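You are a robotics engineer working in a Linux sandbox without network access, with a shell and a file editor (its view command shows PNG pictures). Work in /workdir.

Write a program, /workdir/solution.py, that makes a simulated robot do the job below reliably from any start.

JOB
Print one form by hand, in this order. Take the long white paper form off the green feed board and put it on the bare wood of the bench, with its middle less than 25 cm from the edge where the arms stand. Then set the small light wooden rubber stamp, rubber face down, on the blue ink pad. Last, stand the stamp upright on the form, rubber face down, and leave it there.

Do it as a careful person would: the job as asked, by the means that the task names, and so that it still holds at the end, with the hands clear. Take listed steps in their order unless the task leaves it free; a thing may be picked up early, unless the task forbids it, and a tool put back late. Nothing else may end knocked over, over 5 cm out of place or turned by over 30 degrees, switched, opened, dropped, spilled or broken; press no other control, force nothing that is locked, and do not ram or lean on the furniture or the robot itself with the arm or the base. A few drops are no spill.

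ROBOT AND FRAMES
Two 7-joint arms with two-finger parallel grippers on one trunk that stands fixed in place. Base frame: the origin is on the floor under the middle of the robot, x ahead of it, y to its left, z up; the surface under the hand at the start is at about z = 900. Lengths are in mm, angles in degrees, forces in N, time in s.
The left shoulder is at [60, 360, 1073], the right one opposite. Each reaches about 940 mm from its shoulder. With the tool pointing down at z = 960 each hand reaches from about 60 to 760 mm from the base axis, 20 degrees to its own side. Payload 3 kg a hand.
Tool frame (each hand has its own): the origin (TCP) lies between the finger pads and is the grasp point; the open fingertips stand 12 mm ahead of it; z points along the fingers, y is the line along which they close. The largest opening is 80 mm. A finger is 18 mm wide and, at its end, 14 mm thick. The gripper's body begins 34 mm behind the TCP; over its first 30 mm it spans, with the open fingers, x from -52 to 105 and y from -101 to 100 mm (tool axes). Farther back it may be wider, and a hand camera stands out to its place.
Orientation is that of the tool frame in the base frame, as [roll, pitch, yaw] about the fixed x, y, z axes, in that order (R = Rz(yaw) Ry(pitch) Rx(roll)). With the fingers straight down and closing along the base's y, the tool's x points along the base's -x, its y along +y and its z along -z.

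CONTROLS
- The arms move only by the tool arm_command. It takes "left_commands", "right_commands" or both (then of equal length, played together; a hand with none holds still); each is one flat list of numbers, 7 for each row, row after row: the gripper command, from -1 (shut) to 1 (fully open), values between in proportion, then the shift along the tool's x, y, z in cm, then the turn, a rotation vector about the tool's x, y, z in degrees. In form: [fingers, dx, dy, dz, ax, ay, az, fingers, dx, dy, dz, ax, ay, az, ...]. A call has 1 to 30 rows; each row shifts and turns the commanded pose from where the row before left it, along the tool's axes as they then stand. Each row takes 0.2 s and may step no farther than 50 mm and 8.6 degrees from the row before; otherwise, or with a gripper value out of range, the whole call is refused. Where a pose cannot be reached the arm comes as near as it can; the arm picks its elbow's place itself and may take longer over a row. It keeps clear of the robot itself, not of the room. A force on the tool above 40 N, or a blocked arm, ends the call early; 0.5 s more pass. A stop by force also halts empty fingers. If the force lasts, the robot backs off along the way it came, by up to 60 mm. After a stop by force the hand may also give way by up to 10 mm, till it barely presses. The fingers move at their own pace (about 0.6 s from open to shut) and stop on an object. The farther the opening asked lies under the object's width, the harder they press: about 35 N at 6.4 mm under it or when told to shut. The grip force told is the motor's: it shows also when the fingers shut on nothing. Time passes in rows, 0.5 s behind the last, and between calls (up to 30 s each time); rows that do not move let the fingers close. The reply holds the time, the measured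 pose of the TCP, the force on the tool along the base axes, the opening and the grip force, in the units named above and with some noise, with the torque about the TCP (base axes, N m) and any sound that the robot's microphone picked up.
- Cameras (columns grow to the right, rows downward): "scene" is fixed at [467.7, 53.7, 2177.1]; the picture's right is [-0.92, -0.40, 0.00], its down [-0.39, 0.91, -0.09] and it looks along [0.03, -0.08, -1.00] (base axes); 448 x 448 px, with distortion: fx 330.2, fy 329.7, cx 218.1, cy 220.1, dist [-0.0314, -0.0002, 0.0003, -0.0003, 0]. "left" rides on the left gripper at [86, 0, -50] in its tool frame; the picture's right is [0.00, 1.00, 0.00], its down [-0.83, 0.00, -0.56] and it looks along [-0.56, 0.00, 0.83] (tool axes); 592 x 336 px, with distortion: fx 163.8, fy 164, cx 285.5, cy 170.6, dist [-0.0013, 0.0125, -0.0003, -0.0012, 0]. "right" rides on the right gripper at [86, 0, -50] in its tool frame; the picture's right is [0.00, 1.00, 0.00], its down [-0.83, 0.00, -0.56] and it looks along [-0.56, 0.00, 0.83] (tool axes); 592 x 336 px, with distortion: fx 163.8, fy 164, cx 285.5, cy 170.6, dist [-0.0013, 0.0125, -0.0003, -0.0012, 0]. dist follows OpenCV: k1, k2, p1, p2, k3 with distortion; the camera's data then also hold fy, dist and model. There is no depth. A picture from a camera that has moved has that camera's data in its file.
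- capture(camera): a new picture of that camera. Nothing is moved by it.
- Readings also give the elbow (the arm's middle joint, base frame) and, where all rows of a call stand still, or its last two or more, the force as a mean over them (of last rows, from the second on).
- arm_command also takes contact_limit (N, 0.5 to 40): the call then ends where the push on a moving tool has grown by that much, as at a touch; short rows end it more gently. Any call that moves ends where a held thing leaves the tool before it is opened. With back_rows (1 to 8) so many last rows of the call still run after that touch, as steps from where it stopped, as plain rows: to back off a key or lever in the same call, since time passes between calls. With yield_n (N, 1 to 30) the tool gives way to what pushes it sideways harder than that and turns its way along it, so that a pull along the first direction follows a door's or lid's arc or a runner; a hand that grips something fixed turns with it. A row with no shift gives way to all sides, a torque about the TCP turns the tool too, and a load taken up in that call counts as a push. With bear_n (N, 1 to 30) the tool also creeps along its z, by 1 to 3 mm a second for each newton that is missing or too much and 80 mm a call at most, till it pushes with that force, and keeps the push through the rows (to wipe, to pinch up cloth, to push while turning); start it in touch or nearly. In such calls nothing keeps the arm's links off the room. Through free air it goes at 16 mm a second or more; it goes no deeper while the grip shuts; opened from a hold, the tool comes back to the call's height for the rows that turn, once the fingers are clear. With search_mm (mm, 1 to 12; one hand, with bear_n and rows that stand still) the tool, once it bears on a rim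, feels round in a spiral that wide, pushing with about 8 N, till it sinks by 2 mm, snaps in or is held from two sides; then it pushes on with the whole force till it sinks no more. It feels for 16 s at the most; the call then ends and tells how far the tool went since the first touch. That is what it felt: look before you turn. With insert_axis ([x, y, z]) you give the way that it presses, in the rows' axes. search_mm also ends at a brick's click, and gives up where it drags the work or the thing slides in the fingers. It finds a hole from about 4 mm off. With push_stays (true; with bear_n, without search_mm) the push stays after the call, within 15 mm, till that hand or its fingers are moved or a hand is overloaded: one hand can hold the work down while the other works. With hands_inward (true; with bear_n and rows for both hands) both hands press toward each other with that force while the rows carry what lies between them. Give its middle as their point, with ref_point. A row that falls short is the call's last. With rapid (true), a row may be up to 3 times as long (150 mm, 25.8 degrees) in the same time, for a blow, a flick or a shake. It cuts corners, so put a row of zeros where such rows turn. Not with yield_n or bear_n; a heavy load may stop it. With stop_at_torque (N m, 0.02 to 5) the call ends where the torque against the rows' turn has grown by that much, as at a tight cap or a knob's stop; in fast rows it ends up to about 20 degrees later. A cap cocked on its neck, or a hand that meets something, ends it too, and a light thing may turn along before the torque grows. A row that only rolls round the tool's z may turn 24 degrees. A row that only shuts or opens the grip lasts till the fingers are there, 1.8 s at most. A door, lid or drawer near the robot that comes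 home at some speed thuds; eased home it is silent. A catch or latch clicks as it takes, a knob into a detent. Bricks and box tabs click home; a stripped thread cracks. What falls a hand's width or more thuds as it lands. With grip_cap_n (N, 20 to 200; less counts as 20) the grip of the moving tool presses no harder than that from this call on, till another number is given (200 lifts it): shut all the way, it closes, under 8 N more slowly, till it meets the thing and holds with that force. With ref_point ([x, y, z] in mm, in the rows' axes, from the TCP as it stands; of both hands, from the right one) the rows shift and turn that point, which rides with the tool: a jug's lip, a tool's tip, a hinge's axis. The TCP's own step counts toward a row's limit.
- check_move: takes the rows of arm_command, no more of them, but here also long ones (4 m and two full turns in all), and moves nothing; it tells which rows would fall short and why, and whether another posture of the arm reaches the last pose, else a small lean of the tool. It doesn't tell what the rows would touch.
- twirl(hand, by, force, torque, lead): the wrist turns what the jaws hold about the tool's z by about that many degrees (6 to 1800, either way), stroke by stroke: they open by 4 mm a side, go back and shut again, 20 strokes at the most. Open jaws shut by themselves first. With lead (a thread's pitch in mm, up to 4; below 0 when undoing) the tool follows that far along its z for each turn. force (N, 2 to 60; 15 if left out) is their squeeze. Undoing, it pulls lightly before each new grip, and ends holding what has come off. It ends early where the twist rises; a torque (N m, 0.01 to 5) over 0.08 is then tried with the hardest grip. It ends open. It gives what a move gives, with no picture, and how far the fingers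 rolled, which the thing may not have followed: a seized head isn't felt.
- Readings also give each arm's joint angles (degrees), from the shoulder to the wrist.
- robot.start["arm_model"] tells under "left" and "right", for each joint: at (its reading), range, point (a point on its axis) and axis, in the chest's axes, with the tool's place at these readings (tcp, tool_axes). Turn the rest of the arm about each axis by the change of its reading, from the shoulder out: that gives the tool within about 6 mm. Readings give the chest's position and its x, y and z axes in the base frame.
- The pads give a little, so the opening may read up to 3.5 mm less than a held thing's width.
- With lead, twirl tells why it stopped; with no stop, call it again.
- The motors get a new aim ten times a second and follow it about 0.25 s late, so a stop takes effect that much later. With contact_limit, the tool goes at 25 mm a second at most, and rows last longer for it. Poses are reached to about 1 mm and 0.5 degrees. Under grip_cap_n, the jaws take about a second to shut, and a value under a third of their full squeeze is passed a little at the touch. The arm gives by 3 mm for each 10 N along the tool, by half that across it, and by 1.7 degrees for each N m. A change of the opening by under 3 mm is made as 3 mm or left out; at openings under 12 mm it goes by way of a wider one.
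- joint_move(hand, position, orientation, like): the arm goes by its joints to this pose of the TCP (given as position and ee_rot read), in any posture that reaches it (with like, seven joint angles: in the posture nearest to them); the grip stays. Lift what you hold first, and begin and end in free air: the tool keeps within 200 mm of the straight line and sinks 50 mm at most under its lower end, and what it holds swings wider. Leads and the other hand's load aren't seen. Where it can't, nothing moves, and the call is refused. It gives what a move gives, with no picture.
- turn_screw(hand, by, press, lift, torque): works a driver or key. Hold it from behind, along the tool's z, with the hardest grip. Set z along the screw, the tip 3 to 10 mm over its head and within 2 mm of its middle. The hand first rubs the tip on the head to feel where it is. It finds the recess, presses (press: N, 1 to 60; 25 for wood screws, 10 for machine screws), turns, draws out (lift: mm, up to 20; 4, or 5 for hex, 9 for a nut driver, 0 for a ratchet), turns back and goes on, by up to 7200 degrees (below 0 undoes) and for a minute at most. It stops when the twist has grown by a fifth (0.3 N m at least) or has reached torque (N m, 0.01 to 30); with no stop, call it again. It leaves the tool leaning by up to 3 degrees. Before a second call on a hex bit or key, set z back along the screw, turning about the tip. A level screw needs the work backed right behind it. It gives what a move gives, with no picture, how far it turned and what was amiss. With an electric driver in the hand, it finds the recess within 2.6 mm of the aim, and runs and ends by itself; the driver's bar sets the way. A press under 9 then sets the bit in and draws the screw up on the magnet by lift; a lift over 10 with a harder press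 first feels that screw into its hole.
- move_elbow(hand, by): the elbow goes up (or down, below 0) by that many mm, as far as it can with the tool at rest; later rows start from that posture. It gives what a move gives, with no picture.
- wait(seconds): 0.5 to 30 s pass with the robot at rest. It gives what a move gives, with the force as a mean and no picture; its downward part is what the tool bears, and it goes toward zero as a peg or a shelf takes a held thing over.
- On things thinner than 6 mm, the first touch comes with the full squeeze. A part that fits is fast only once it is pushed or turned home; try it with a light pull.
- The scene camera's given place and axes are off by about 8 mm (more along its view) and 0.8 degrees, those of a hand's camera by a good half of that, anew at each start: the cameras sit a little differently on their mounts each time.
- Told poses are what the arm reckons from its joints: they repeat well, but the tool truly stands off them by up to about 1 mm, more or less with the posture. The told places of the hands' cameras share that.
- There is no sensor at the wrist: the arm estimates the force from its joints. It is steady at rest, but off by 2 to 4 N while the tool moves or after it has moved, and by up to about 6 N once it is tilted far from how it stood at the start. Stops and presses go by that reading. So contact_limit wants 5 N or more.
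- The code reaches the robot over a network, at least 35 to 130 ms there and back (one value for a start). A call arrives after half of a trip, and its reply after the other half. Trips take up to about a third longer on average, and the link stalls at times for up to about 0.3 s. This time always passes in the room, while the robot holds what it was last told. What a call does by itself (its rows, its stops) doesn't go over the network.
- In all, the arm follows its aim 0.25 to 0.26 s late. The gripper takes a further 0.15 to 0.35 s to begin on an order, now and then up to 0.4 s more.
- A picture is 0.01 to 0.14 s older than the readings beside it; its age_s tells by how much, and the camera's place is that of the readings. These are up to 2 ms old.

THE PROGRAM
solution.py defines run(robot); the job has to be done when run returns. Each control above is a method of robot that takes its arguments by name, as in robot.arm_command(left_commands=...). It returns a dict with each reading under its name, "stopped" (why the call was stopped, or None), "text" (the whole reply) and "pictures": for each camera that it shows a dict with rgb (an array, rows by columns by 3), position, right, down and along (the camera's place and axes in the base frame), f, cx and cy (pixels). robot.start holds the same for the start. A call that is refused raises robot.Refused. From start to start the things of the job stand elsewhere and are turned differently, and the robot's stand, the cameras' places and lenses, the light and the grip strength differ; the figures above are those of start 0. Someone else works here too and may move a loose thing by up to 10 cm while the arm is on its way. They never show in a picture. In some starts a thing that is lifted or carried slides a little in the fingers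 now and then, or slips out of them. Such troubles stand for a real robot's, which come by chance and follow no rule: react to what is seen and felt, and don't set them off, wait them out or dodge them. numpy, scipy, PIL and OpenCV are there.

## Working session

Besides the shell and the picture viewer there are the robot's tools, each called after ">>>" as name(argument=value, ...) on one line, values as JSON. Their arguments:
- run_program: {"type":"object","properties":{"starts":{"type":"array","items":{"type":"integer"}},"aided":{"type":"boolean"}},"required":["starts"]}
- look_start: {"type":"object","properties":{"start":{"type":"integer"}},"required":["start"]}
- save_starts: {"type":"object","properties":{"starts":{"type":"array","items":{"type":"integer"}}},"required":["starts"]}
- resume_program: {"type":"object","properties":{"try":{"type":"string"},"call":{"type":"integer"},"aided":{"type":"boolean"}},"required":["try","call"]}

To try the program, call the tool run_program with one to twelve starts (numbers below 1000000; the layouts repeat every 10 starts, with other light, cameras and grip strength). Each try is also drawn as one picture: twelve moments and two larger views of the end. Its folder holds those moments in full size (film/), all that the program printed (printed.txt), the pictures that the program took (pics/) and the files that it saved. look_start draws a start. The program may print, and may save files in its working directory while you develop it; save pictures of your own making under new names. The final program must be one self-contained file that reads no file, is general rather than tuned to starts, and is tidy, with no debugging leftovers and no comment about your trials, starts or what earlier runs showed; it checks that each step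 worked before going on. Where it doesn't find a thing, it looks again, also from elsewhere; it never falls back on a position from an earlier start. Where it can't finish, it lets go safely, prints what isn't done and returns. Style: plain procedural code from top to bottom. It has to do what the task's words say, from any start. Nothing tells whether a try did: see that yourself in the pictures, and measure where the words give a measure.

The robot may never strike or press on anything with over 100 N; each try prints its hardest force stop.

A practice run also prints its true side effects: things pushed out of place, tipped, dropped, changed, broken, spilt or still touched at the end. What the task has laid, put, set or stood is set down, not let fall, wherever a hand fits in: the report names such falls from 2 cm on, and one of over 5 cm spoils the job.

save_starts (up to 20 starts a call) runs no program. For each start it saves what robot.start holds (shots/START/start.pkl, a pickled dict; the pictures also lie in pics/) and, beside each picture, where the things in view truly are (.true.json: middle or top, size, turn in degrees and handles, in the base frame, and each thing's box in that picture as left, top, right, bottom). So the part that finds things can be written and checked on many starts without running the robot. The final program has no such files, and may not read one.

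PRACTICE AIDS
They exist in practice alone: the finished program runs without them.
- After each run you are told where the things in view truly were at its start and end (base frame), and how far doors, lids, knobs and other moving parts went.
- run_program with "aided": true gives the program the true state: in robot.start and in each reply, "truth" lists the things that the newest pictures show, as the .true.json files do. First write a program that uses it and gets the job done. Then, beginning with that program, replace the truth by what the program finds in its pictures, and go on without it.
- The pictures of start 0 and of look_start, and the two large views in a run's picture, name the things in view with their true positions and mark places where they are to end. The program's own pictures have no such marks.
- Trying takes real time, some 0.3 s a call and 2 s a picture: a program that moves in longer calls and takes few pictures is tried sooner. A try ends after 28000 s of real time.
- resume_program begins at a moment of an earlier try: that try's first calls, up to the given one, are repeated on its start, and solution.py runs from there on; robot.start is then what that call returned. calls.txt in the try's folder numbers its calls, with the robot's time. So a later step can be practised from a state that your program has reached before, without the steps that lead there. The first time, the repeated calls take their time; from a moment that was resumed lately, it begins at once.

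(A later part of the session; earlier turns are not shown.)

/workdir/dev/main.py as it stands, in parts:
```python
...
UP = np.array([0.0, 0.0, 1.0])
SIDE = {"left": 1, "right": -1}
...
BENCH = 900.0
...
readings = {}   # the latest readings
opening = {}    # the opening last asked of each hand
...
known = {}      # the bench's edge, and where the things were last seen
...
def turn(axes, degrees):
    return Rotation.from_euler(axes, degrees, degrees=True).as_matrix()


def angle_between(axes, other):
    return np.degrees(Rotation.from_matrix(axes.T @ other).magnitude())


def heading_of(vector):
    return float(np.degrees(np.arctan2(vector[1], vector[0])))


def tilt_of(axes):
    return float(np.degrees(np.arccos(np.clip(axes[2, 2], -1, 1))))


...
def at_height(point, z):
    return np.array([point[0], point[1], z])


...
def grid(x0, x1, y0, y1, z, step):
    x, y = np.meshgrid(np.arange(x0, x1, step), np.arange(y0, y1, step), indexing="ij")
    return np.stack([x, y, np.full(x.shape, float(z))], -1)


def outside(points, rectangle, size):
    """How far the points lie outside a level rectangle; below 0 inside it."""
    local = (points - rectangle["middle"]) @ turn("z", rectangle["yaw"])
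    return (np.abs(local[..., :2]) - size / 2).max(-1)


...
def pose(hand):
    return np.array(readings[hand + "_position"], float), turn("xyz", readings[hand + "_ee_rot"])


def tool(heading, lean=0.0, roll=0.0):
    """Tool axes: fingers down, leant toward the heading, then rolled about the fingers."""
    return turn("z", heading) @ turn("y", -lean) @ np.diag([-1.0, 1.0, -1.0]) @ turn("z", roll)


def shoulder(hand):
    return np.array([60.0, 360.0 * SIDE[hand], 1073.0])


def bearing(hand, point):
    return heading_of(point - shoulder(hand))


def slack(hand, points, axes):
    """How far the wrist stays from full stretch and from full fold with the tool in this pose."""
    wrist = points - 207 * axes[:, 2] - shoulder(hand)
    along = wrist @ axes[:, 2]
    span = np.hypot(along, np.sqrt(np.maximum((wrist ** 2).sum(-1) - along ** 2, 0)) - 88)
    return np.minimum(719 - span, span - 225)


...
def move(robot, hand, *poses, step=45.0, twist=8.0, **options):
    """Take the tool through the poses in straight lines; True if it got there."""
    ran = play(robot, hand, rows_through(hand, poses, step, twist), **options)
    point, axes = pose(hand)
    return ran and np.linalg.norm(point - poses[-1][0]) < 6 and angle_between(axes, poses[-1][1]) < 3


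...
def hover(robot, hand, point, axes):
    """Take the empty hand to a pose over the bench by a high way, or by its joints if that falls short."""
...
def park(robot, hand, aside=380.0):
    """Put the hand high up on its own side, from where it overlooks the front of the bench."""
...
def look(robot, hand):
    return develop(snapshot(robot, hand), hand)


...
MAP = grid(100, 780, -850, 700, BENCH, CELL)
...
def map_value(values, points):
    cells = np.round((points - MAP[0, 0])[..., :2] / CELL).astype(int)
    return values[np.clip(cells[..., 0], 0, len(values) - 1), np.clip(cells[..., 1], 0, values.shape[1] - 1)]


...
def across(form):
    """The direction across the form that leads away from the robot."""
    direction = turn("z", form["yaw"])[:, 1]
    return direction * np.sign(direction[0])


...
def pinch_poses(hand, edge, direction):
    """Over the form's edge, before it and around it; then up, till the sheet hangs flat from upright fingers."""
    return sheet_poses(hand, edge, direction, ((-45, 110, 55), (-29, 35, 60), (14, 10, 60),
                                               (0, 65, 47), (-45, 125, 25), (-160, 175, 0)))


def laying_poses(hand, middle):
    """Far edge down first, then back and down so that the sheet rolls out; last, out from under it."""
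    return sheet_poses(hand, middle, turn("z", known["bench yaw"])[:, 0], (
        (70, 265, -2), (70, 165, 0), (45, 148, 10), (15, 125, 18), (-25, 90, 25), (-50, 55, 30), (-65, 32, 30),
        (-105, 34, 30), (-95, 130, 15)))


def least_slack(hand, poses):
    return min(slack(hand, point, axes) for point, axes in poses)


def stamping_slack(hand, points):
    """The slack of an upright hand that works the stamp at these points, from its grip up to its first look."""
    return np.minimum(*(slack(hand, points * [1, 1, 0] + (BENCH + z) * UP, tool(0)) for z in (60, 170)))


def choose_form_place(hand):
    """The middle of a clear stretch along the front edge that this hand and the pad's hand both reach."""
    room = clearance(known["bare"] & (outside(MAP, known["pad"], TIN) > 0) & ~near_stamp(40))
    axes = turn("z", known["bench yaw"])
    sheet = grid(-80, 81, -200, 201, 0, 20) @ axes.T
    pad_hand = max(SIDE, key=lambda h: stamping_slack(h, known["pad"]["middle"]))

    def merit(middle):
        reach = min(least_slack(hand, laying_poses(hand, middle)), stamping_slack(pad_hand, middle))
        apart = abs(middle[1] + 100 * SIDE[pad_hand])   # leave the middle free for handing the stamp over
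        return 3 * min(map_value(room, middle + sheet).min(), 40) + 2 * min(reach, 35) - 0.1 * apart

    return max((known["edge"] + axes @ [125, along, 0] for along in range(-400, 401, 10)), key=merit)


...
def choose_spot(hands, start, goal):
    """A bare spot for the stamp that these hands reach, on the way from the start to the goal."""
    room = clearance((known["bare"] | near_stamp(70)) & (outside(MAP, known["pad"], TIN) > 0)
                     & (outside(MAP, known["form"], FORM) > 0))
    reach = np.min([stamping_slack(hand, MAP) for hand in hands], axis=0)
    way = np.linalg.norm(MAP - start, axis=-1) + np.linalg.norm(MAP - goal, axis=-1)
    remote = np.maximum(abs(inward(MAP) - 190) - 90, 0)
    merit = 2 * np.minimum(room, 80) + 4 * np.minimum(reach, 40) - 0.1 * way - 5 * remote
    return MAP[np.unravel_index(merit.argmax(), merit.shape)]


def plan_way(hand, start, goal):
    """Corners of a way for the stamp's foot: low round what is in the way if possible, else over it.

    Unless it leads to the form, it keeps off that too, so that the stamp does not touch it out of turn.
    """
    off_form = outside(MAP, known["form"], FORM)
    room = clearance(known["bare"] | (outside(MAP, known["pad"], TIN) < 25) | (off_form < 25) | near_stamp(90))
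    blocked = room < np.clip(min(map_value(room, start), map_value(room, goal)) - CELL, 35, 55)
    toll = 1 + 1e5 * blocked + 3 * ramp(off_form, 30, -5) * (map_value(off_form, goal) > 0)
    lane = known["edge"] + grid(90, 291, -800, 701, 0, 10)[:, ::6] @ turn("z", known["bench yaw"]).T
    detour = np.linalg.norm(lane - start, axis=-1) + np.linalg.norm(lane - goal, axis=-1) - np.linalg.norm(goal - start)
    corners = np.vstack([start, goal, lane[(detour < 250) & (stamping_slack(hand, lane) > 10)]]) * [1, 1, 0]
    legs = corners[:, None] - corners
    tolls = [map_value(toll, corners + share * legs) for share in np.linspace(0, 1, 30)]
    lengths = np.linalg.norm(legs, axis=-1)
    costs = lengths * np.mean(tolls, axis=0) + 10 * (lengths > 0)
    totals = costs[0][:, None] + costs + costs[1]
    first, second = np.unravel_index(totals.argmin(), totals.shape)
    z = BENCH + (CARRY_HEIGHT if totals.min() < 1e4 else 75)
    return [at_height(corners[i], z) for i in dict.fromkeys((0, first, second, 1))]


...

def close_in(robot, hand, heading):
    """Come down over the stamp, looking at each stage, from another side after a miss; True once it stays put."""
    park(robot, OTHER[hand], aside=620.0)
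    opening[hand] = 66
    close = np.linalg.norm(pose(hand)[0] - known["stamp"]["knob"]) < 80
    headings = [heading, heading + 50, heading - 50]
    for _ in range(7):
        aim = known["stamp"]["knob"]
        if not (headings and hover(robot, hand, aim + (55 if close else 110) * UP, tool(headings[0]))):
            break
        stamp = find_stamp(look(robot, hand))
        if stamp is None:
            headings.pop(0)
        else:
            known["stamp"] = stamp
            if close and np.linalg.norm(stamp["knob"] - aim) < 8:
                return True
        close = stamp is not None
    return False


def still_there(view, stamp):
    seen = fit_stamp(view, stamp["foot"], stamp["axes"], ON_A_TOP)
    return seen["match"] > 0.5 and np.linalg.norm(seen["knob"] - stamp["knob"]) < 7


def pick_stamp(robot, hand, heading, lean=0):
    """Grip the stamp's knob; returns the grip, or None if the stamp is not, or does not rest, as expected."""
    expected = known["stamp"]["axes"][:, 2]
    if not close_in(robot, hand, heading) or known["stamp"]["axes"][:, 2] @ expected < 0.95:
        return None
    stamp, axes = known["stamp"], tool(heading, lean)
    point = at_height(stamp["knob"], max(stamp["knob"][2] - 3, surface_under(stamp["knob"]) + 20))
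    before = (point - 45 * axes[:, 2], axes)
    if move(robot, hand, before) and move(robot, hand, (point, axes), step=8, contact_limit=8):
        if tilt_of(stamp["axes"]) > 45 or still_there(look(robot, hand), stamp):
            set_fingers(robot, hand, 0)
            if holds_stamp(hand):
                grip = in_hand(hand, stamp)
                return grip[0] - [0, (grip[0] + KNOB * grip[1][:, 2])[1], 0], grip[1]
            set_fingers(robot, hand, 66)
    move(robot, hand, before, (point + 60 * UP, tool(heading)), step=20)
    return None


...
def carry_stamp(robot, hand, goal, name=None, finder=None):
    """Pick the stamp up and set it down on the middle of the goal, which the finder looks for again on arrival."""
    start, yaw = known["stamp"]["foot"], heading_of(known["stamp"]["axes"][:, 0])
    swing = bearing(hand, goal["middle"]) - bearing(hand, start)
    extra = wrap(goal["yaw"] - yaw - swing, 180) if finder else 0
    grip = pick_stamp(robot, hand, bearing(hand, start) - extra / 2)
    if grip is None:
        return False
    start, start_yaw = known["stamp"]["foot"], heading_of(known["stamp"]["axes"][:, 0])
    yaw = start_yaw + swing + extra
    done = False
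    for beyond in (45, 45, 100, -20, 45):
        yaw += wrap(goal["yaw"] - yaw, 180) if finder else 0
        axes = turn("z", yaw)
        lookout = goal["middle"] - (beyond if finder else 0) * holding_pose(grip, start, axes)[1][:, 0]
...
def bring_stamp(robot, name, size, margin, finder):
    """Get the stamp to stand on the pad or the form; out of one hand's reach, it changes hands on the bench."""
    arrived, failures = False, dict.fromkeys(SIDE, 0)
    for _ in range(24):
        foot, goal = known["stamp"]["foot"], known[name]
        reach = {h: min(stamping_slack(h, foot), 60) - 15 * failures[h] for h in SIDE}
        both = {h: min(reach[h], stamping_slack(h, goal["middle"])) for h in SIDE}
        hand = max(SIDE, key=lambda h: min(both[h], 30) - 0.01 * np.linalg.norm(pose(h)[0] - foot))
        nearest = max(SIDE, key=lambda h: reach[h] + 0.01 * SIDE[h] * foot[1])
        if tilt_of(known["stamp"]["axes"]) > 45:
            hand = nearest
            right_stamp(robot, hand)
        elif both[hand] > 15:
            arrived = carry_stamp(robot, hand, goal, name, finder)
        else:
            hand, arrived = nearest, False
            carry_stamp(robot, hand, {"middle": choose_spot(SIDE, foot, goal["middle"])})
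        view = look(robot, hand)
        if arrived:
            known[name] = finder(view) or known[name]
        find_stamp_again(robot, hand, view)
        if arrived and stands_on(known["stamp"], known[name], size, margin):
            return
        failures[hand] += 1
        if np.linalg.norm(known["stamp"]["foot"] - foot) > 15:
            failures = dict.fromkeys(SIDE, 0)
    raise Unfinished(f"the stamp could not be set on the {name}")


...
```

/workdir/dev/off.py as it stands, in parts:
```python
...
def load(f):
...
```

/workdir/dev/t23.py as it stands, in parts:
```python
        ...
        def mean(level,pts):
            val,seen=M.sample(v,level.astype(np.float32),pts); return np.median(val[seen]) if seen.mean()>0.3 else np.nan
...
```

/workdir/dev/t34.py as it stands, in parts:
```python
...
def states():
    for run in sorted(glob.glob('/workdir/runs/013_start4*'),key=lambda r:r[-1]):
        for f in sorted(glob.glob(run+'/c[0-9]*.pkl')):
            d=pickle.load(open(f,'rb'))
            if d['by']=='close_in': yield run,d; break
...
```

```bash
cd /workdir/dev && cat > t35.py <<'E'
# planning on made-up layouts
from off import *
import json, t34
from multiprocessing import Pool
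TRUE=[{t['name']:t for f in glob.glob(f'/workdir/shots/*{k}/pics/*.true.json')[:12] for t in json.load(open(f))['things']} for k in range(10)]
def frame(T): S=T['front bench strip']; return np.array(S['top'],float),M.turn('z',S['yaw']+90)
loc=lambda T,p:(np.array(p)-frame(T)[0])@frame(T)[1]
ST=np.array([loc(T,T['rubber stamp']['centre']) for T in TRUE]); PD=np.array([loc(T,T['ink pad']['centre']) for T in TRUE]); OR=np.array([frame(T)[0] for T in TRUE])
# bare wood in bench coordinates, from all layouts
G=M.grid(-300,600,-1100,1100,0,5); votes=0; cnt=0
for run,d in t34.states():
    o,A=frame(TRUE[int(run[-1])]); P=o+G@A.T; K=d['known']
    ok=(P[...,0]>100)&(P[...,0]<775)&(P[...,1]>-850)&(P[...,1]<695)&(M.outside(P,K['form'],M.FORM)>20)&(M.outside(P,K['pad'],M.TIN)>20)
    votes=votes+M.map_value(K['bare'],P)*ok; cnt=cnt+ok
BARE=np.where(cnt>0,votes>0.5*cnt,(abs(G[...,0])<130)&(abs(G[...,1])<500))
T0=TRUE[0]; FC=loc(T0,T0['overtime form']['centre']); cs=np.array([loc(T0,c) for c in T0['overtime form']['corners']]); FY=M.heading_of(cs[3]-cs[2])
def wide(rng,a,w=.15): lo,hi=a.min(0),a.max(0); return rng.uniform(lo-w*(hi-lo),hi+w*(hi-lo))
def job(i):
    rng=np.random.default_rng(i); o=wide(rng,OR,.08); yaw=rng.uniform(-5.5,5.5); A=M.turn('z',yaw); K=M.known; K.clear()
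    K['edge']=o-130*A[:,0]; K['bench yaw']=yaw
    c=np.round(((M.MAP-o)@A-G[0,0])[...,:2]/5).astype(int); K['bare']=BARE[np.clip(c[...,0],0,G.shape[0]-1),np.clip(c[...,1],0,G.shape[1]-1)].copy()
    foot=M.at_height(o+A@wide(rng,ST),900); py=rng.uniform(0,360); tin=o+A@wide(rng,PD); pad=M.at_height(tin-36*M.turn('z',py)[:,1],914)
    K['stamp']={'foot':foot}; K['pad']={'middle':pad,'yaw':py}
    form={'middle':o+A@FC,'yaw':FY+yaw}; d=M.across(form); e=form['middle']-80*d
    hand=max(M.SIDE,key=lambda h:M.least_slack(h,M.pinch_poses(h,e,d))); r={'pinch':M.least_slack(hand,M.pinch_poses(hand,e,d))}
    m=M.choose_form_place(hand); r['lay']=M.least_slack(hand,M.laying_poses(hand,m)); K['form']={'middle':m+8*A[:,0],'yaw':yaw+90}
    sheet=K['form']['middle']+M.grid(-80,81,-200,201,0,20)@A.T
    r['form-tin']=M.outside(sheet,{'middle':tin,'yaw':py},np.array([110,144])).min(); r['form-stamp']=M.outside(foot,K['form'],M.FORM)
    r['stamp reach']=max(M.stamping_slack(h,foot) for h in M.SIDE); r['pad reach']=max(M.stamping_slack(h,pad) for h in M.SIDE)
    r['relay reach']=r['relay-tin']=r['relay-form']=r['off form']=99; r['low']=1; r['relays']=0
    for a,b in ((foot,pad),(pad,K['form']['middle'])):
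        pts=[a,b]
        if max(min(M.stamping_slack(h,a),M.stamping_slack(h,b)) for h in M.SIDE)<=15:
            s=M.choose_spot(M.SIDE,a,b); pts=[a,s,b]; r['relays']-=1
            r['relay reach']=min(M.stamping_slack(h,s) for h in M.SIDE); r['relay-tin']=M.outside(s,{'middle':tin,'yaw':py},np.array([110,144])); r['relay-form']=M.outside(s,K['form'],M.FORM)
        for p,q in zip(pts,pts[1:]):
            K['stamp']={'foot':p}; w=M.plan_way(max(M.SIDE,key=lambda h:min(M.stamping_slack(h,p),M.stamping_slack(h,q))),p,q)
            if w[0][2]>940: r['low']=0
            if a is foot: r['off form']=min(r['off form'],*[M.outside(np.linspace(u,v,60),K['form'],M.FORM).min() for u,v in zip(w,w[1:])])
        K['stamp']={'foot':pad}
    return r,(o[:2].round(),round(yaw),foot[:2].round(),pad[:2].round(),round(py),hand,m[:2].round())
if __name__=="__main__":
    print('stamp',ST.min(0).round(),ST.max(0).round(),'tin',PD.min(0).round(),PD.max(0).round(),'origin',OR.min(0),OR.max(0))
    with Pool(2) as p: R_=p.map(job,range(400))
    for k in R_[0][0]:
        a=np.array([r[0][k] for r in R_],float); print(f"{k:12}",np.percentile(a,[0,1,5,20,50]).round(),a.argmin(),*R_[a.argmin()][1])
E
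OMP_NUM_THREADS=1 python t35.py
```

```text
stamp [158. 148.  39.] [256. 480.  39.] tin [ -37. -508.    8.] [ 111. -224.    8.] origin [ 292. -111.  900.] [388. 120. 900.]
pinch        [-41. -20.  -3.  15.  46.] 82 [395. 100.] 5 [544. 619.] [ 598. -372.] 110 right [390.  99.]
lay          [ -6.  15.  37.  78. 126.] 109 [345.  96.] -2 [570. 271.] [383. -51.] 181 right [346. 296.]
form-tin     [-55.  27.  32.  43. 113.] 242 [294. 104.] -4 [543. 320.] [ 325. -123.] 230 right [280. -25.]
form-stamp   [ 61.  66.  75. 102. 152.] 115 [363.  32.] 4 [497. 190.] [ 389. -329.] 148 right [353. 102.]
stamp reach  [ 63.  91. 114. 156. 189.] 162 [292. -67.] 3 [415. 296.] [ 406. -404.] 76 right [281.  43.]
pad reach    [-70. -44. -17.  21.  73.] 303 [308. -18.] -2 [561. 116.] [ 238. -474.] 302 right [308. 102.]
relay reach  [39. 40. 41. 62. 99.] 362 [300.  30.] -5 [536. 390.] [ 259. -436.] 328 right [290. -30.]
relay-tin    [59. 73. 82. 99. 99.] 30 [311. -14.] 1 [545. 463.] [ 357. -374.] 39 right [304.  95.]
relay-form   [55. 57. 64. 76. 99.] 23 [362.  42.] -4 [622. 491.] [ 447. -347.] 78 right [361. 103.]
off form     [-80.   5.   7.  15.  17.] 172 [303. 118.] -2 [517. 368.] [253. -85.] 202 right [293. -22.]
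low          [1. 1. 1. 1. 1.] 0 [355. -57.] -5 [647. 410.] [ 346. -261.] 263 right [360.  43.]
relays       [-2. -2. -2. -1.  0.] 2 [313. -49.] -4 [565. 345.] [ 296. -390.] 20 right [310. -29.]
```

```bash
cd /workdir/dev; cat > t36.py <<'E'
from t35 import *
for k,T in enumerate(TRUE):
    o,A=frame(T); yaw=M.heading_of(A[:,0]); form={'middle':o+A@FC,'yaw':FY+yaw}; d=M.across(form); e=form['middle']-80*d
    print(k,o[:2],round(yaw),'stamp',ST[k][:2].round(),'tin',PD[k][:2].round(),'pad slack',[round(M.stamping_slack(h,np.array(T['stamp pad']['top']))) for h in M.SIDE],'pinch',[[round(M.slack(h,*p)) for p in M.pinch_poses(h,e,d)] for h in M.SIDE])
d=pickle.load(open('/workdir/shots/0/start.pkl','rb'))
print(d['arm_model']['right'])
E
python t36.py; cat lib.py
```

```text
0 [347. -44.] 5 stamp [205. 443.] tin [ -21. -508.] pad slack [-214, 89] pinch [[-209, -196, -178, -180, -193, -218], [98, 105, 86, 75, 44, 26]]
1 [353. -85.] -4 stamp [250. 338.] tin [  12. -269.] pad slack [2, 27] pinch [[-251, -239, -223, -226, -239, -263], [138, 146, 126, 115, 83, 62]]
2 [322. -63.] 2 stamp [256. 480.] tin [ -37. -450.] pad slack [-132, 21] pinch [[-210, -197, -179, -181, -194, -219], [139, 146, 127, 116, 84, 63]]
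3 [379. -28.] 2 stamp [245. 313.] tin [  54. -469.] pad slack [-189, 126] pinch [[-221, -209, -193, -196, -210, -234], [83, 89, 68, 57, 27, 10]]
4 [363.  58.] -1 stamp [158. 148.] tin [ -15. -471.] pad slack [-46, 23] pinch [[-149, -137, -124, -129, -147, -171], [110, 114, 87, 78, 47, 32]]
5 [388. -79.] 5 stamp [243. 319.] tin [  17. -309.] pad slack [-82, 106] pinch [[-262, -250, -231, -233, -245, -269], [58, 65, 48, 37, 8, -10]]
6 [ 314. -110.] 1 stamp [206. 267.] tin [  74. -447.] pad slack [-175, 98] pinch [[-243, -231, -211, -213, -224, -249], [148, 157, 141, 129, 96, 73]]
7 [369. -68.] -5 stamp [212. 433.] tin [ 111. -224.] pad slack [-29, 110] pinch [[-247, -236, -221, -225, -239, -262], [130, 137, 116, 105, 73, 54]]
8 [ 292. -111.] 1 stamp [252. 365.] tin [  -7. -481.] pad slack [-186, 43] pinch [[-231, -219, -198, -200, -210, -236], [169, 178, 163, 151, 117, 93]]
9 [350. 120.] -2 stamp [230. 326.] tin [  57. -419.] pad slack [53, 9] pinch [[-96, -84, -74, -80, -100, -124], [119, 121, 91, 82, 52, 39]]
{'at': [2.98, -12.47, -1.33, 107.96, -0.29, 84.5, 1.71], 'range': [[-164.0, 164.0], [-99.0, 99.0], [-164.0, 164.0], [6.0, 174.0], [-164.0, 164.0], [-33.0, 179.0], [-209.0, 119.0]], 'point': [[60.0, -360.0, 0.0], [60.0, -360.0, 0.0], [-8.1, -363.5, 308.5], [72.4, -361.3, 326.4], [462.4, -350.1, 371.7], [462.4, -350.1, 371.7], [550.3, -347.4, 264.7]], 'axis': [[0.0, 0.0, 1.0], [-0.0519, 0.9987, 0.0], [-0.2156, -0.0112, 0.9764], [-0.0293, 0.9996, 0.005], [0.995, 0.0297, -0.0959], [-0.0298, 0.9996, -0.0001], [0.0, -0.0001, -1.0]], 'slides': [False, False, False, False, False, False, False], 'tcp': [550.4, -347.4, 164.7], 'tool_axes': [[-1.0, -0.0001, 0.0], [-0.0001, 1.0, -0.0001], [0.0, -0.0001, -1.0]]}
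import numpy as np, cv2, pickle
from scipy.spatial.transform import Rotation as Rot
from scipy.optimize import least_squares
S = {}
_log = open("log.txt", "w") if __name__ != "lib" else None
def log(*a): print(*a, file=_log, flush=True)
GRIP = {"left": 80.0, "right": 80.0}
def note(r):
    S.update({k: v for k, v in r.items()})
    return r
def pose(hand):
    return np.array(S[hand + "_position"], float), Rot.from_euler("xyz", S[hand + "_ee_rot"], degrees=True).as_matrix()
def rz(a): return Rot.from_euler("z", a, degrees=True).as_matrix()
def ry(a): return Rot.from_euler("y", a, degrees=True).as_matrix()
def rx(a): return Rot.from_euler("x", a, degrees=True).as_matrix()
DOWN = np.diag([-1.0, 1.0, -1.0])
def tool(heading=0, lean=0, roll=0):
    return rz(heading) @ ry(-lean) @ DOWN @ rz(roll)
def rows_to(p0, R0, p1, R1, grip, step, turn):
    rv = Rot.from_matrix(R0.T @ R1).as_rotvec(degrees=True)
    n = max(1, int(np.ceil(max(np.linalg.norm(p1 - p0) / step, np.linalg.norm(rv) / turn))))
    out = []
    for i in range(n):
        R = R0 @ Rot.from_rotvec(rv * i / n, degrees=True).as_matrix()
        out.append([grip / 40 - 1, *(R.T @ (p1 - p0) / n / 10), *(rv / n)])
    return out
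def send(robot, hand, rows, **kw):
    for i in range(0, len(rows), 30):
        r = note(robot.arm_command(**{hand + "_commands": [float(v) for row in rows[i:i + 30] for v in row]}, **kw))
        if r["stopped"]:
            print("stopped:", r["stopped"]); break
    return r
def move(robot, hand, p=None, R=None, step=45, turn=8, **kw):
    p0, R0 = pose(hand)
    p = p0 if p is None else np.array(p, float); R = R0 if R is None else R
    r = send(robot, hand, rows_to(p0, R0, p, R, GRIP[hand], step, turn), **kw)
    q, Q = pose(hand)
    log(hand, "t", S["time"], "at", q, "err", (q - p).round(1), round(np.degrees(Rot.from_matrix(Q.T @ R).magnitude()), 1), "F", S[hand + "_wrist_force"], "w", S[hand + "_grip_width"], "q", S[hand + "_joint angles"])
    return r
def fingers(robot, hand, w, **kw):
    GRIP[hand] = w
    r = send(robot, hand, [[w / 40 - 1, 0, 0, 0, 0, 0, 0]], **kw)
    log("fingers", S[hand + "_grip_width"], S[hand + "_grip_force"], S[hand + "_wrist_force"])
    return r
NP = [0]
def shot(robot, cam, name=""):
    r = note(robot.capture(camera=cam))
    pic = r["pictures"][cam]
    pickle.dump(r, open(f"cap_{NP[0]:02d}_{cam}_{name}.pkl", "wb")); NP[0] += 1
    return pic
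def truth(name):
    for t in S["truth"]:
        if t["name"] == name: return t
def fk(model, q):
    R = np.eye(3); t = np.zeros(3); pts = []
    for a, p, ax, v in zip(model["at"], model["point"], model["axis"], q):
        p = np.array(p); ax = np.array(ax) / np.linalg.norm(ax)
        pts.append(R @ p + t + [0, 0, 1073])
        J = Rot.from_rotvec(ax * (v - a), degrees=True).as_matrix()
        t = t + R @ (p - J @ p); R = R @ J
    return R @ np.array(model["tcp"]) + t + [0, 0, 1073], R @ np.array(model["tool_axes"]).T, pts
def ik(model, p, R, q0):
    lo, hi = np.array(model["range"]).T
    def res(q):
        a, A, _ = fk(model, q)
        return np.r_[a - p, 5 * Rot.from_matrix(A.T @ R).as_rotvec(degrees=True), 0.01 * (q - q0)]
    s = least_squares(res, np.clip(q0, lo + 3, hi - 3), bounds=(lo + 2, hi - 2))
    return s.x, np.linalg.norm(s.fun[:6])
def path(robot, hand, pts, step=45, turn=8, **kw):
    p0, R0 = pose(hand); rows = []
    for p, R in pts:
        p = np.array(p, float)
        rows += rows_to(p0, R0, p, R, GRIP[hand], step, turn); p0, R0 = p, R
    r = send(robot, hand, rows, **kw)
    q, Q = pose(hand)
    log(hand, "t", S["time"], "at", q, "err", (q - p).round(1), round(np.degrees(Rot.from_matrix(Q.T @ R).magnitude()), 1), "F", S[hand + "_wrist_force"], "w", S[hand + "_grip_width"], "q", S[hand + "_joint angles"])
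    return r
def form(tag):
    t = truth("overtime form")
    log(tag, t and (t["centre"], t["own_corners"], t["lies_open"]))
```

```bash
cd /workdir && grep -B3 -A1 "pinch_form" runs/022_start80035/log.txt | cut -c1-200; cat > dev/test_fold.py <<'E'


def _test(robot):
    readings.update(robot.start); opening.update(left=80, right=66)
    for h in SIDE: known[h + " posture"] = list(readings[h + "_joint angles"])
    park(robot, "left"); h = "right"
    for b in (0, -35):
        d = turn("z", b)[:, 0]
        for lean in (0, -15, -30):
            for off in (0, 45, -45):
                if b and off == 0: continue
                axes = turn("z", b) @ turn("y", -lean) @ tool(off)
                P = lambda r, z=975: at_height(shoulder(h) + r * d, z)
                hover(robot, h, P(380, 1030), axes); move(robot, h, (P(350), axes))
                move(robot, h, (P(110), axes), step=9)
                p, A = pose(h)
                print(b, lean, off, "r", round(np.linalg.norm((p - shoulder(h))[:2])), "z", round(p[2]), "ang", round(angle_between(A, axes), 1), "slack", round(slack(h, p, A)), [round(q) for q in readings[h + "_joint angles"]], (readings["stopped"] or "")[:60], *[l[:110] for l in readings["text"].split("\n") if "short" in l][:1])
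                move(robot, h, (P(350), axes), (P(380, 1030), axes))
E
cat dev/main.py dev/test_fold.py dev/harness.py > solution.py
```

```text
29 arm_c right t 41.7 [841.5, -99.4, 996.9] w 59.8 q [17, 42, 8, 80, -85, 42, 15] 
30 arm_c right t 43.3 [841.4, -99.6, 996.8] w 1.4 q [17, 42, 8, 80, -86, 42, 15] 
31 arm_c right t 47.6 [681.2, -31.1, 1161.0] w 1.4 q [3, 34, 38, 64, -20, 88, -30] 
    pinch_form right
33 capture left < form [676.0, -27.0, 1080.0]  0.19> <stamp [602.0, 260.0, 939.0] -171.0 0> <p pad [463.0, -403.0, 914.0] 59.0 >
```

>>> run_program(starts=[8], aided=true)

```text
start 8: the program ran to its end; ended at 153 s after 61 calls; force stops 0; side effects: none; picture: runs/023_start8/film.png
truly, at the start (base frame, mm): overtime form middle [806.0, -197.0, 985.0], its own corners [[830.0, 15.0, 964.0], [642.0, -337.0, 986.0], [784.0, -411.0, 987.0], [970.0, -57.0, 986.0]], 100% lying open; front bench strip top [292.0, -111.0, 900.0], turned -89.0 degrees; rubber stamp middle [538.0, 258.0, 939.0], turned 56.0 degrees; stamp pad top [324.0, -573.0, 914.0], turned 123.0 degrees; rag middle [619.0, 23.0, 919.0], its own corners [[632.0, 31.0, 900.0], [712.0, -17.0, 920.0], [677.0, 31.0, 958.0], [509.0, 68.0, 900.0]], 26% lying open; rag middle [654.0, 134.0, 913.0], its own corners [[658.0, 151.0, 901.0], [648.0, 52.0, 900.0], [644.0, 163.0, 922.0], [681.0, 243.0, 900.0]], 26% lying open; feed board middle [831.0, -323.0, 975.0], turned to -0.0 degrees (shut 0.0, open 35.0); ink pad middle [294.0, -592.0, 908.0], turned 123.0 degrees; rag middle [542.0, -109.0, 918.0], its own corners [[546.0, -107.0, 900.0], [585.0, -58.0, 914.0], [551.0, -63.0, 918.0], [437.0, -118.0, 903.0]], 20% lying open; packing board middle [678.0, -160.0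, 902.0], its own corners [[632.0, -114.0, 900.0], [625.0, -198.0, 900.0], [725.0, -206.0, 900.0], [731.0, -122.0, 900.0]], 100% lying open; plastic spacer middle [716.0, -21.0, 903.0], turned -56.0 degrees; numbering head middle [693.0, -74.0, 912.0], turned -101.0 degrees
truly, at the end (base frame, mm): overtime form middle [806.0, -197.0, 985.0], its own corners [[830.0, 15.0, 964.0], [642.0, -337.0, 986.0], [784.0, -411.0, 987.0], [970.0, -57.0, 986.0]], 100% lying open; front bench strip top [292.0, -111.0, 900.0], turned -89.0 degrees; rubber stamp middle [538.0, 258.0, 939.0], turned 56.0 degrees; stamp pad top [324.0, -573.0, 914.0], turned 123.0 degrees; ink pad middle [294.0, -592.0, 908.0], turned 123.0 degrees; type brush middle [364.0, -897.0, 942.0], turned -89.0 degrees; wash dish middle [638.0, -733.0, 919.0], turned -89.0 degrees; job ticket middle [249.0, -882.0, 901.0], turned -89.0 degrees; ink dabber middle [485.0, -974.0, 952.0], turned -89.0 degrees; ink slab middle [615.0, -918.0, 908.0], turned -89.0 degrees
truly, parts that move: feed board turns from 0 (shut) to 35 (open) degrees: -0 at the start, -0 to -0 on the way, -0 at the end
out of reach, approached as far as the arm can: row 15 (row 15: joint 2, 4 at its end (1 is at the 
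0 0 -45 r 226 z 976 ang 0.3 slack -48 [-56, -99, 60, 174, 61, 102, -5]  right hand out of reach, approached as far as the arm can: row 15 (row 15: joint 2, 4 at its end (1 is at the 
0 -15 0 r 190 z 974 ang 0.3 slack -23 [-51, -82, 55, 172, 44, 98, -44]  right hand out of reach, approached as far as the arm can: row 19 (row 19: the arm would meet the robot's body
0 -15 45 r 178 z 974 ang 0.4 slack -34 [-47, -83, 52, 174, 42, 98, -87]  right hand out of reach, approached as far as the arm can: row 20 (row 20: the arm would meet the robot's body
0 -15 -45 r 189 z 975 ang 0.1 slack -24 [-53, -86, 57, 171, 46, 101, -1]  right hand out of reach, approached as far as the arm can: row 19 (row 19: the arm would meet the robot's body
0 -30 0 r 146 z 976 ang 0.1 slack -11 [-37, -63, 42, 172, 24, 95, -29]  right hand out of reach, approached as far as the arm can: row 24 (row 24: the arm would meet the robot's body
0 -30 45 r 144 z 974 ang 0.3 slack -14 [-34, -61, 38, 173, 22, 94, -72]  right hand out of reach, approached as far as the arm can: row 24 (row 24: the arm would meet the robot's body
0 -30 -45 r 155 z 976 ang 0.3 slack -3 [-42, -64, 47, 170, 27, 96, 12]  right hand out of reach, approached as far as the arm can: row 23 (row 23: the arm would meet the robot's body
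-35 0 45 r 228 z 975 ang 0.2 slack -48 [-91, -99, 61, 174, 62, 102, -95]  right hand out of reach, approached as far as the arm can: row 15 (row 15: joint 2, 4 at its end (1 is at the 
-35 0 -45 r 226 z 975 ang 0.5 slack -47 [-90, -99, 60, 174, 61, 102, -5]  right hand out of reach, approached as far as the arm can: row 15 (row 15: joint 2, 4 at its end (1 is at the 
-35 -15 45 r 178 z 974 ang 0.4 slack -33 [-82, -83, 53, 174, 42, 98, -87]  right hand out of reach, approached as far as the arm can: row 20 (row 20: the arm would meet the robot's body
-35 -15 -45 r 190 z 975 ang 0.2 slack -23 [-88, -86, 57, 171, 46, 101, -2]  right hand out of reach, approached as far as the arm can: row 19 (row 19: the arm would meet the robot's body
-35 -30 45 r 145 z 973 ang 0.2 slack -13 [-69, -61, 39, 173, 23, 94, -72]  right hand out of reach, approached as far as the arm can: row 24 (row 24: the arm would meet the robot's body
-35 -30 -45 r 144 z 975 ang 0.2 slack -14 [-69, -62, 38, 173, 22, 94, 18]  right hand out of reach, approached as far as the arm can: row 24 (row 24: the arm would meet the robot's body
```

```bash
cd /workdir/dev; sed -i "s/T0\['overtime form'\]\['corners'\]/T0['overtime form']['own_corners']/" t35.py && cat >> t36.py <<'E'
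rng=np.random.default_rng(0); R_=[]; PS=[]
for i in range(20000):
    o=wide(rng,OR,.05); yaw=rng.uniform(-5,5); A=M.turn('z',yaw); py=rng.uniform(0,360); tin=o+A@wide(rng,PD,.1); pad=M.at_height(tin-36*M.turn('z',py)[:,1],914)
    R_.append((np.linalg.norm((pad-M.shoulder('right'))[:2]),M.stamping_slack('left',pad)))
    if i<2000:
        form={'middle':o+A@FC,'yaw':FY+yaw}; d=M.across(form); e=form['middle']-80*d
        PS.append([M.least_slack(h,M.pinch_poses(h,e,d)) for h in M.SIDE])
R_=np.array(R_); PS=np.array(PS)
print({r:round(100*((R_[:,0]<r)&(R_[:,1]<15)).mean(),1) for r in (180,200,235,260,290,310)})
print(np.percentile(PS.max(1),[0,1,5,20]).round(),(PS.argmax(1)==0).mean())
E
python t36.py | grep -v "'at'" | cut -c1-220
```

```text
0 [347. -44.] 5 stamp [205. 443.] tin [ -21. -508.] pad slack [-214, 89] pinch [[136, 127, 83, 84, 60, 54], [126, 131, 106, 96, 65, 48]]
1 [353. -85.] -4 stamp [250. 338.] tin [  12. -269.] pad slack [2, 27] pinch [[78, 69, 25, 26, 4, 2], [158, 164, 141, 130, 97, 78]]
2 [322. -63.] 2 stamp [256. 480.] tin [ -37. -450.] pad slack [-132, 21] pinch [[136, 128, 84, 85, 60, 54], [162, 169, 145, 134, 101, 81]]
3 [379. -28.] 2 stamp [245. 313.] tin [  54. -469.] pad slack [-189, 126] pinch [[107, 97, 53, 55, 32, 28], [97, 102, 78, 68, 37, 21]]
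4 [363.  58.] -1 stamp [158. 148.] tin [ -15. -471.] pad slack [-46, 23] pinch [[151, 142, 98, 100, 75, 68], [66, 73, 56, 45, 15, -3]]
5 [388. -79.] 5 stamp [243. 319.] tin [  17. -309.] pad slack [-82, 106] pinch [[83, 74, 30, 31, 9, 6], [110, 113, 86, 76, 46, 32]]
6 [ 314. -110.] 1 stamp [206. 267.] tin [  74. -447.] pad slack [-175, 98] pinch [[112, 103, 60, 60, 37, 32], [195, 200, 175, 164, 130, 109]]
7 [369. -68.] -5 stamp [212. 433.] tin [ 111. -224.] pad slack [-29, 110] pinch [[72, 63, 18, 20, -2, -4], [138, 145, 122, 111, 79, 60]]
8 [ 292. -111.] 1 stamp [252. 365.] tin [  -7. -481.] pad slack [-186, 43] pinch [[128, 120, 77, 77, 52, 47], [214, 220, 195, 184, 149, 127]]
9 [350. 120.] -2 stamp [230. 326.] tin [  57. -419.] pad slack [53, 9] pinch [[185, 177, 133, 134, 108, 98], [39, 47, 33, 22, -7, -25]]
{180: np.float64(0.2), 200: np.float64(0.7), 235: np.float64(2.8), 260: np.float64(6.1), 290: np.float64(12.2), 310: np.float64(17.8)}
[15. 22. 33. 54.] 0.6195
```

```bash
cd /workdir && python - <<'E'
p='dev/main.py'; s=open(p).read()
def rep(a,b):
    global s
    assert s.count(a)==1,(s.count(a),a); s=s.replace(a,b)
rep('''    return np.minimum(719 - span, span - 225)
''','''    return np.minimum(719 - span, span - 190)


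def upright_slack(hand, points):
    """The slack of an upright hand that works the stamp at these points, from its grip up to its first look."""
    return np.minimum(*(slack(hand, points * [1, 1, 0] + (BENCH + z) * UP, tool(0)) for z in (60, 170)))


def cramp(hand, points):
    """By how much the hand has to lean back to work the stamp at points that are close to its shoulder."""
    return np.clip(0.3 * (285 - np.linalg.norm((points - shoulder(hand))[..., :2], axis=-1)), 0, 30)


def carrying_slack(hand, *points):
    """The slack of a hand that works the stamp at all of these points with one grip."""
    lean = -max(cramp(hand, point) for point in points)
    return min(slack(hand, at_height(point, BENCH + z), tool(bearing(hand, point), lean))
               for point in points for z in (60, 170))
''')
a=s.index('def stamping_slack'); b=s.index('def choose_form_place'); s=s[:a]+s[b:]
rep('''key=lambda h: stamping_slack(h, known["pad"]["middle"]))''','''key=lambda h: carrying_slack(h, known["pad"]["middle"]))''')
rep('''        reach = min(least_slack(hand, laying_poses(hand, middle)), stamping_slack(pad_hand, middle))
        apart = abs(middle[1] + 100 * SIDE[pad_hand])   # leave the middle free for handing the stamp over
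        return 3 * min(map_value(room, middle + sheet).min(), 40) + 2 * min(reach, 35) - 0.1 * apart
''','''        gap = map_value(room, middle + sheet).min()
        stamping = max(carrying_slack(pad_hand, known["pad"]["middle"], middle), 0)
        reach = min(least_slack(hand, laying_poses(hand, middle)), stamping)
        apart = abs(middle[1] + 100 * SIDE[pad_hand])   # leave the middle free for handing the stamp over
        return 10 * min(gap, 15) + 3 * min(gap, 40) + 2 * min(reach, 45) - 0.1 * apart
''')
rep('''[stamping_slack(hand, MAP) for hand in hands]''','''[upright_slack(hand, MAP) for hand in hands]''')
rep('''(stamping_slack(hand, lane) > 10)''','''(upright_slack(hand, lane) > 10)''')
rep('''    toll = 1 + 1e5 * blocked + 3 *''','''    toll = 1 + 1e5 * blocked + cramp(hand, MAP) / 5 + 3 *''')
rep('''def close_in(robot, hand, heading):''','''def close_in(robot, hand, heading, lean):''')
rep('''* UP, tool(headings[0]))):''','''* UP, tool(headings[0], lean))):''')
rep('''    expected = known["stamp"]["axes"][:, 2]
    if not close_in(robot, hand, heading) or known["stamp"]["axes"][:, 2] @ expected < 0.95:
''','''    expected, lying = known["stamp"]["axes"][:, 2], tilt_of(known["stamp"]["axes"]) > 45
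    if not close_in(robot, hand, heading, 0 if lying else lean) or known["stamp"]["axes"][:, 2] @ expected < 0.95:
''')
rep('''        if tilt_of(stamp["axes"]) > 45 or still_there(''','''        if lying or still_there(''')
rep('''(point + 60 * UP, tool(heading)), step=20)''','''(point + 60 * UP, tool(heading) if lying else axes), step=20)''')
rep('''    grip = pick_stamp(robot, hand, bearing(hand, start) - extra / 2)
''','''    here, there = cramp(hand, start), cramp(hand, goal["middle"])
    share = (there + 3) / (here + there + 6)   # of the extra turn; a cramped hand has to stay in line with its arm
    grip = pick_stamp(robot, hand, bearing(hand, start) - share * extra, -max(here, there))
''')
rep('''min(stamping_slack(h, foot), 60)''','''min(carrying_slack(h, foot), 60)''')
rep('''stamping_slack(h, goal["middle"]))''','''carrying_slack(h, foot, goal["middle"]))''')
assert 'stamping_slack' not in s
open(p,'w').write(s)
for f in ('dev/t34.py','dev/t35.py'):
    t=open(f).read()
    import re
    t=re.sub(r"min\(M\.stamping_slack\(h,(\w+)\),M\.stamping_slack\(h,(\w+)\)\)",r"M.carrying_slack(h,\1,\2)",t).replace('stamping_slack','carrying_slack')
    open(f,'w').write(t)
t=open('dev/t35.py').read()
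t=t.replace("r['low']=1;","r['low']=1; r['leg reach']=r['radial margin']=99;")
t=t.replace("""            if w[0][2]>940""","""            h=max(M.SIDE,key=lambda h:M.carrying_slack(h,p,q)); r['leg reach']=min(r['leg reach'],M.carrying_slack(h,p,q))
            lim=np.interp(max(M.cramp(h,p),M.cramp(h,q)),[0,15,30],[228,190,150])
            r['radial margin']=min(r['radial margin'],*[np.linalg.norm((np.linspace(u,v,60)-M.shoulder(h))[:,:2],axis=1).min()-lim for u,v in zip(w,w[1:])])
            if w[0][2]>940""").replace('range(400)','range(1000)')
open('dev/t35.py','w').write(t)
E
awk 'length>120 {print FILENAME": "FNR": "length}' dev/main.py; cd dev; time OMP_NUM_THREADS=1 python t35.py
```

```text
stamp [158. 148.  39.] [256. 480.  39.] tin [ -37. -508.    8.] [ 111. -224.    8.] origin [ 292. -111.  900.] [388. 120. 900.]
pinch        [13. 20. 33. 54. 80.] 855 [394. -31.] 1 [619. 186.] [ 471. -330.] 22 right [388.  99.]
lay          [-76. -65. -38.  36.  52.] 119 [391.  67.] -4 [637. 158.] [ 430. -162.] 6 left [395. 197.]
form-tin     [-55. -54. -49.  37. 124.] 495 [353.  97.] 1 [549. 434.] [343. -95.] 173 left [ 351. -103.]
form-stamp   [ 61.  62.  74. 103. 150.] 115 [363.  32.] 4 [497. 190.] [ 389. -329.] 148 left [356.  62.]
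stamp reach  [ 90. 116. 142. 175. 209.] 871 [286.  88.] 5 [406. 422.] [ 299. -196.] 73 left [278. 127.]
pad reach    [ 21.  29.  33.  48. 100.] 209 [316.  27.] -5 [516. 428.] [ 204. -382.] 256 left [301. -82.]
relay reach  [39. 41. 44. 76. 99.] 21 [371.  33.] -5 [635. 536.] [ 496. -305.] 40 left [366.  33.]
relay-tin    [57. 68. 80. 99. 99.] 729 [358. 113.] -5 [615. 489.] [ 288. -371.] 343 left [346.  34.]
relay-form   [54. 57. 65. 77. 99.] 32 [302.  24.] -2 [550. 534.] [ 358. -343.] 242 left [298.  34.]
off form     [-80. -79. -18.  13.  17.] 946 [315. 110.] -5 [532. 300.] [ 288. -142.] 157 left [291. -99.]
low          [1. 1. 1. 1. 1.] 0 [355. -57.] -5 [647. 410.] [ 346. -261.] 263 right [360.  43.]
leg reach    [-9. 18. 27. 40. 68.] 715 [314. -90.] -3 [478. 200.] [ 226. -494.] 208 right [312. -30.]
radial margin [25. 38. 46. 61. 99.] 679 [324. -91.] -4 [520. 323.] [ 208. -454.] 294 right [333.  98.]
relays       [-1. -1. -1. -1.  0.] 1 [341. 125.] 5 [500. 421.] [ 454. -379.] 147 left [341.  65.]
real	1m9.139s
user	2m15.056s
sys	0m0.371s
```

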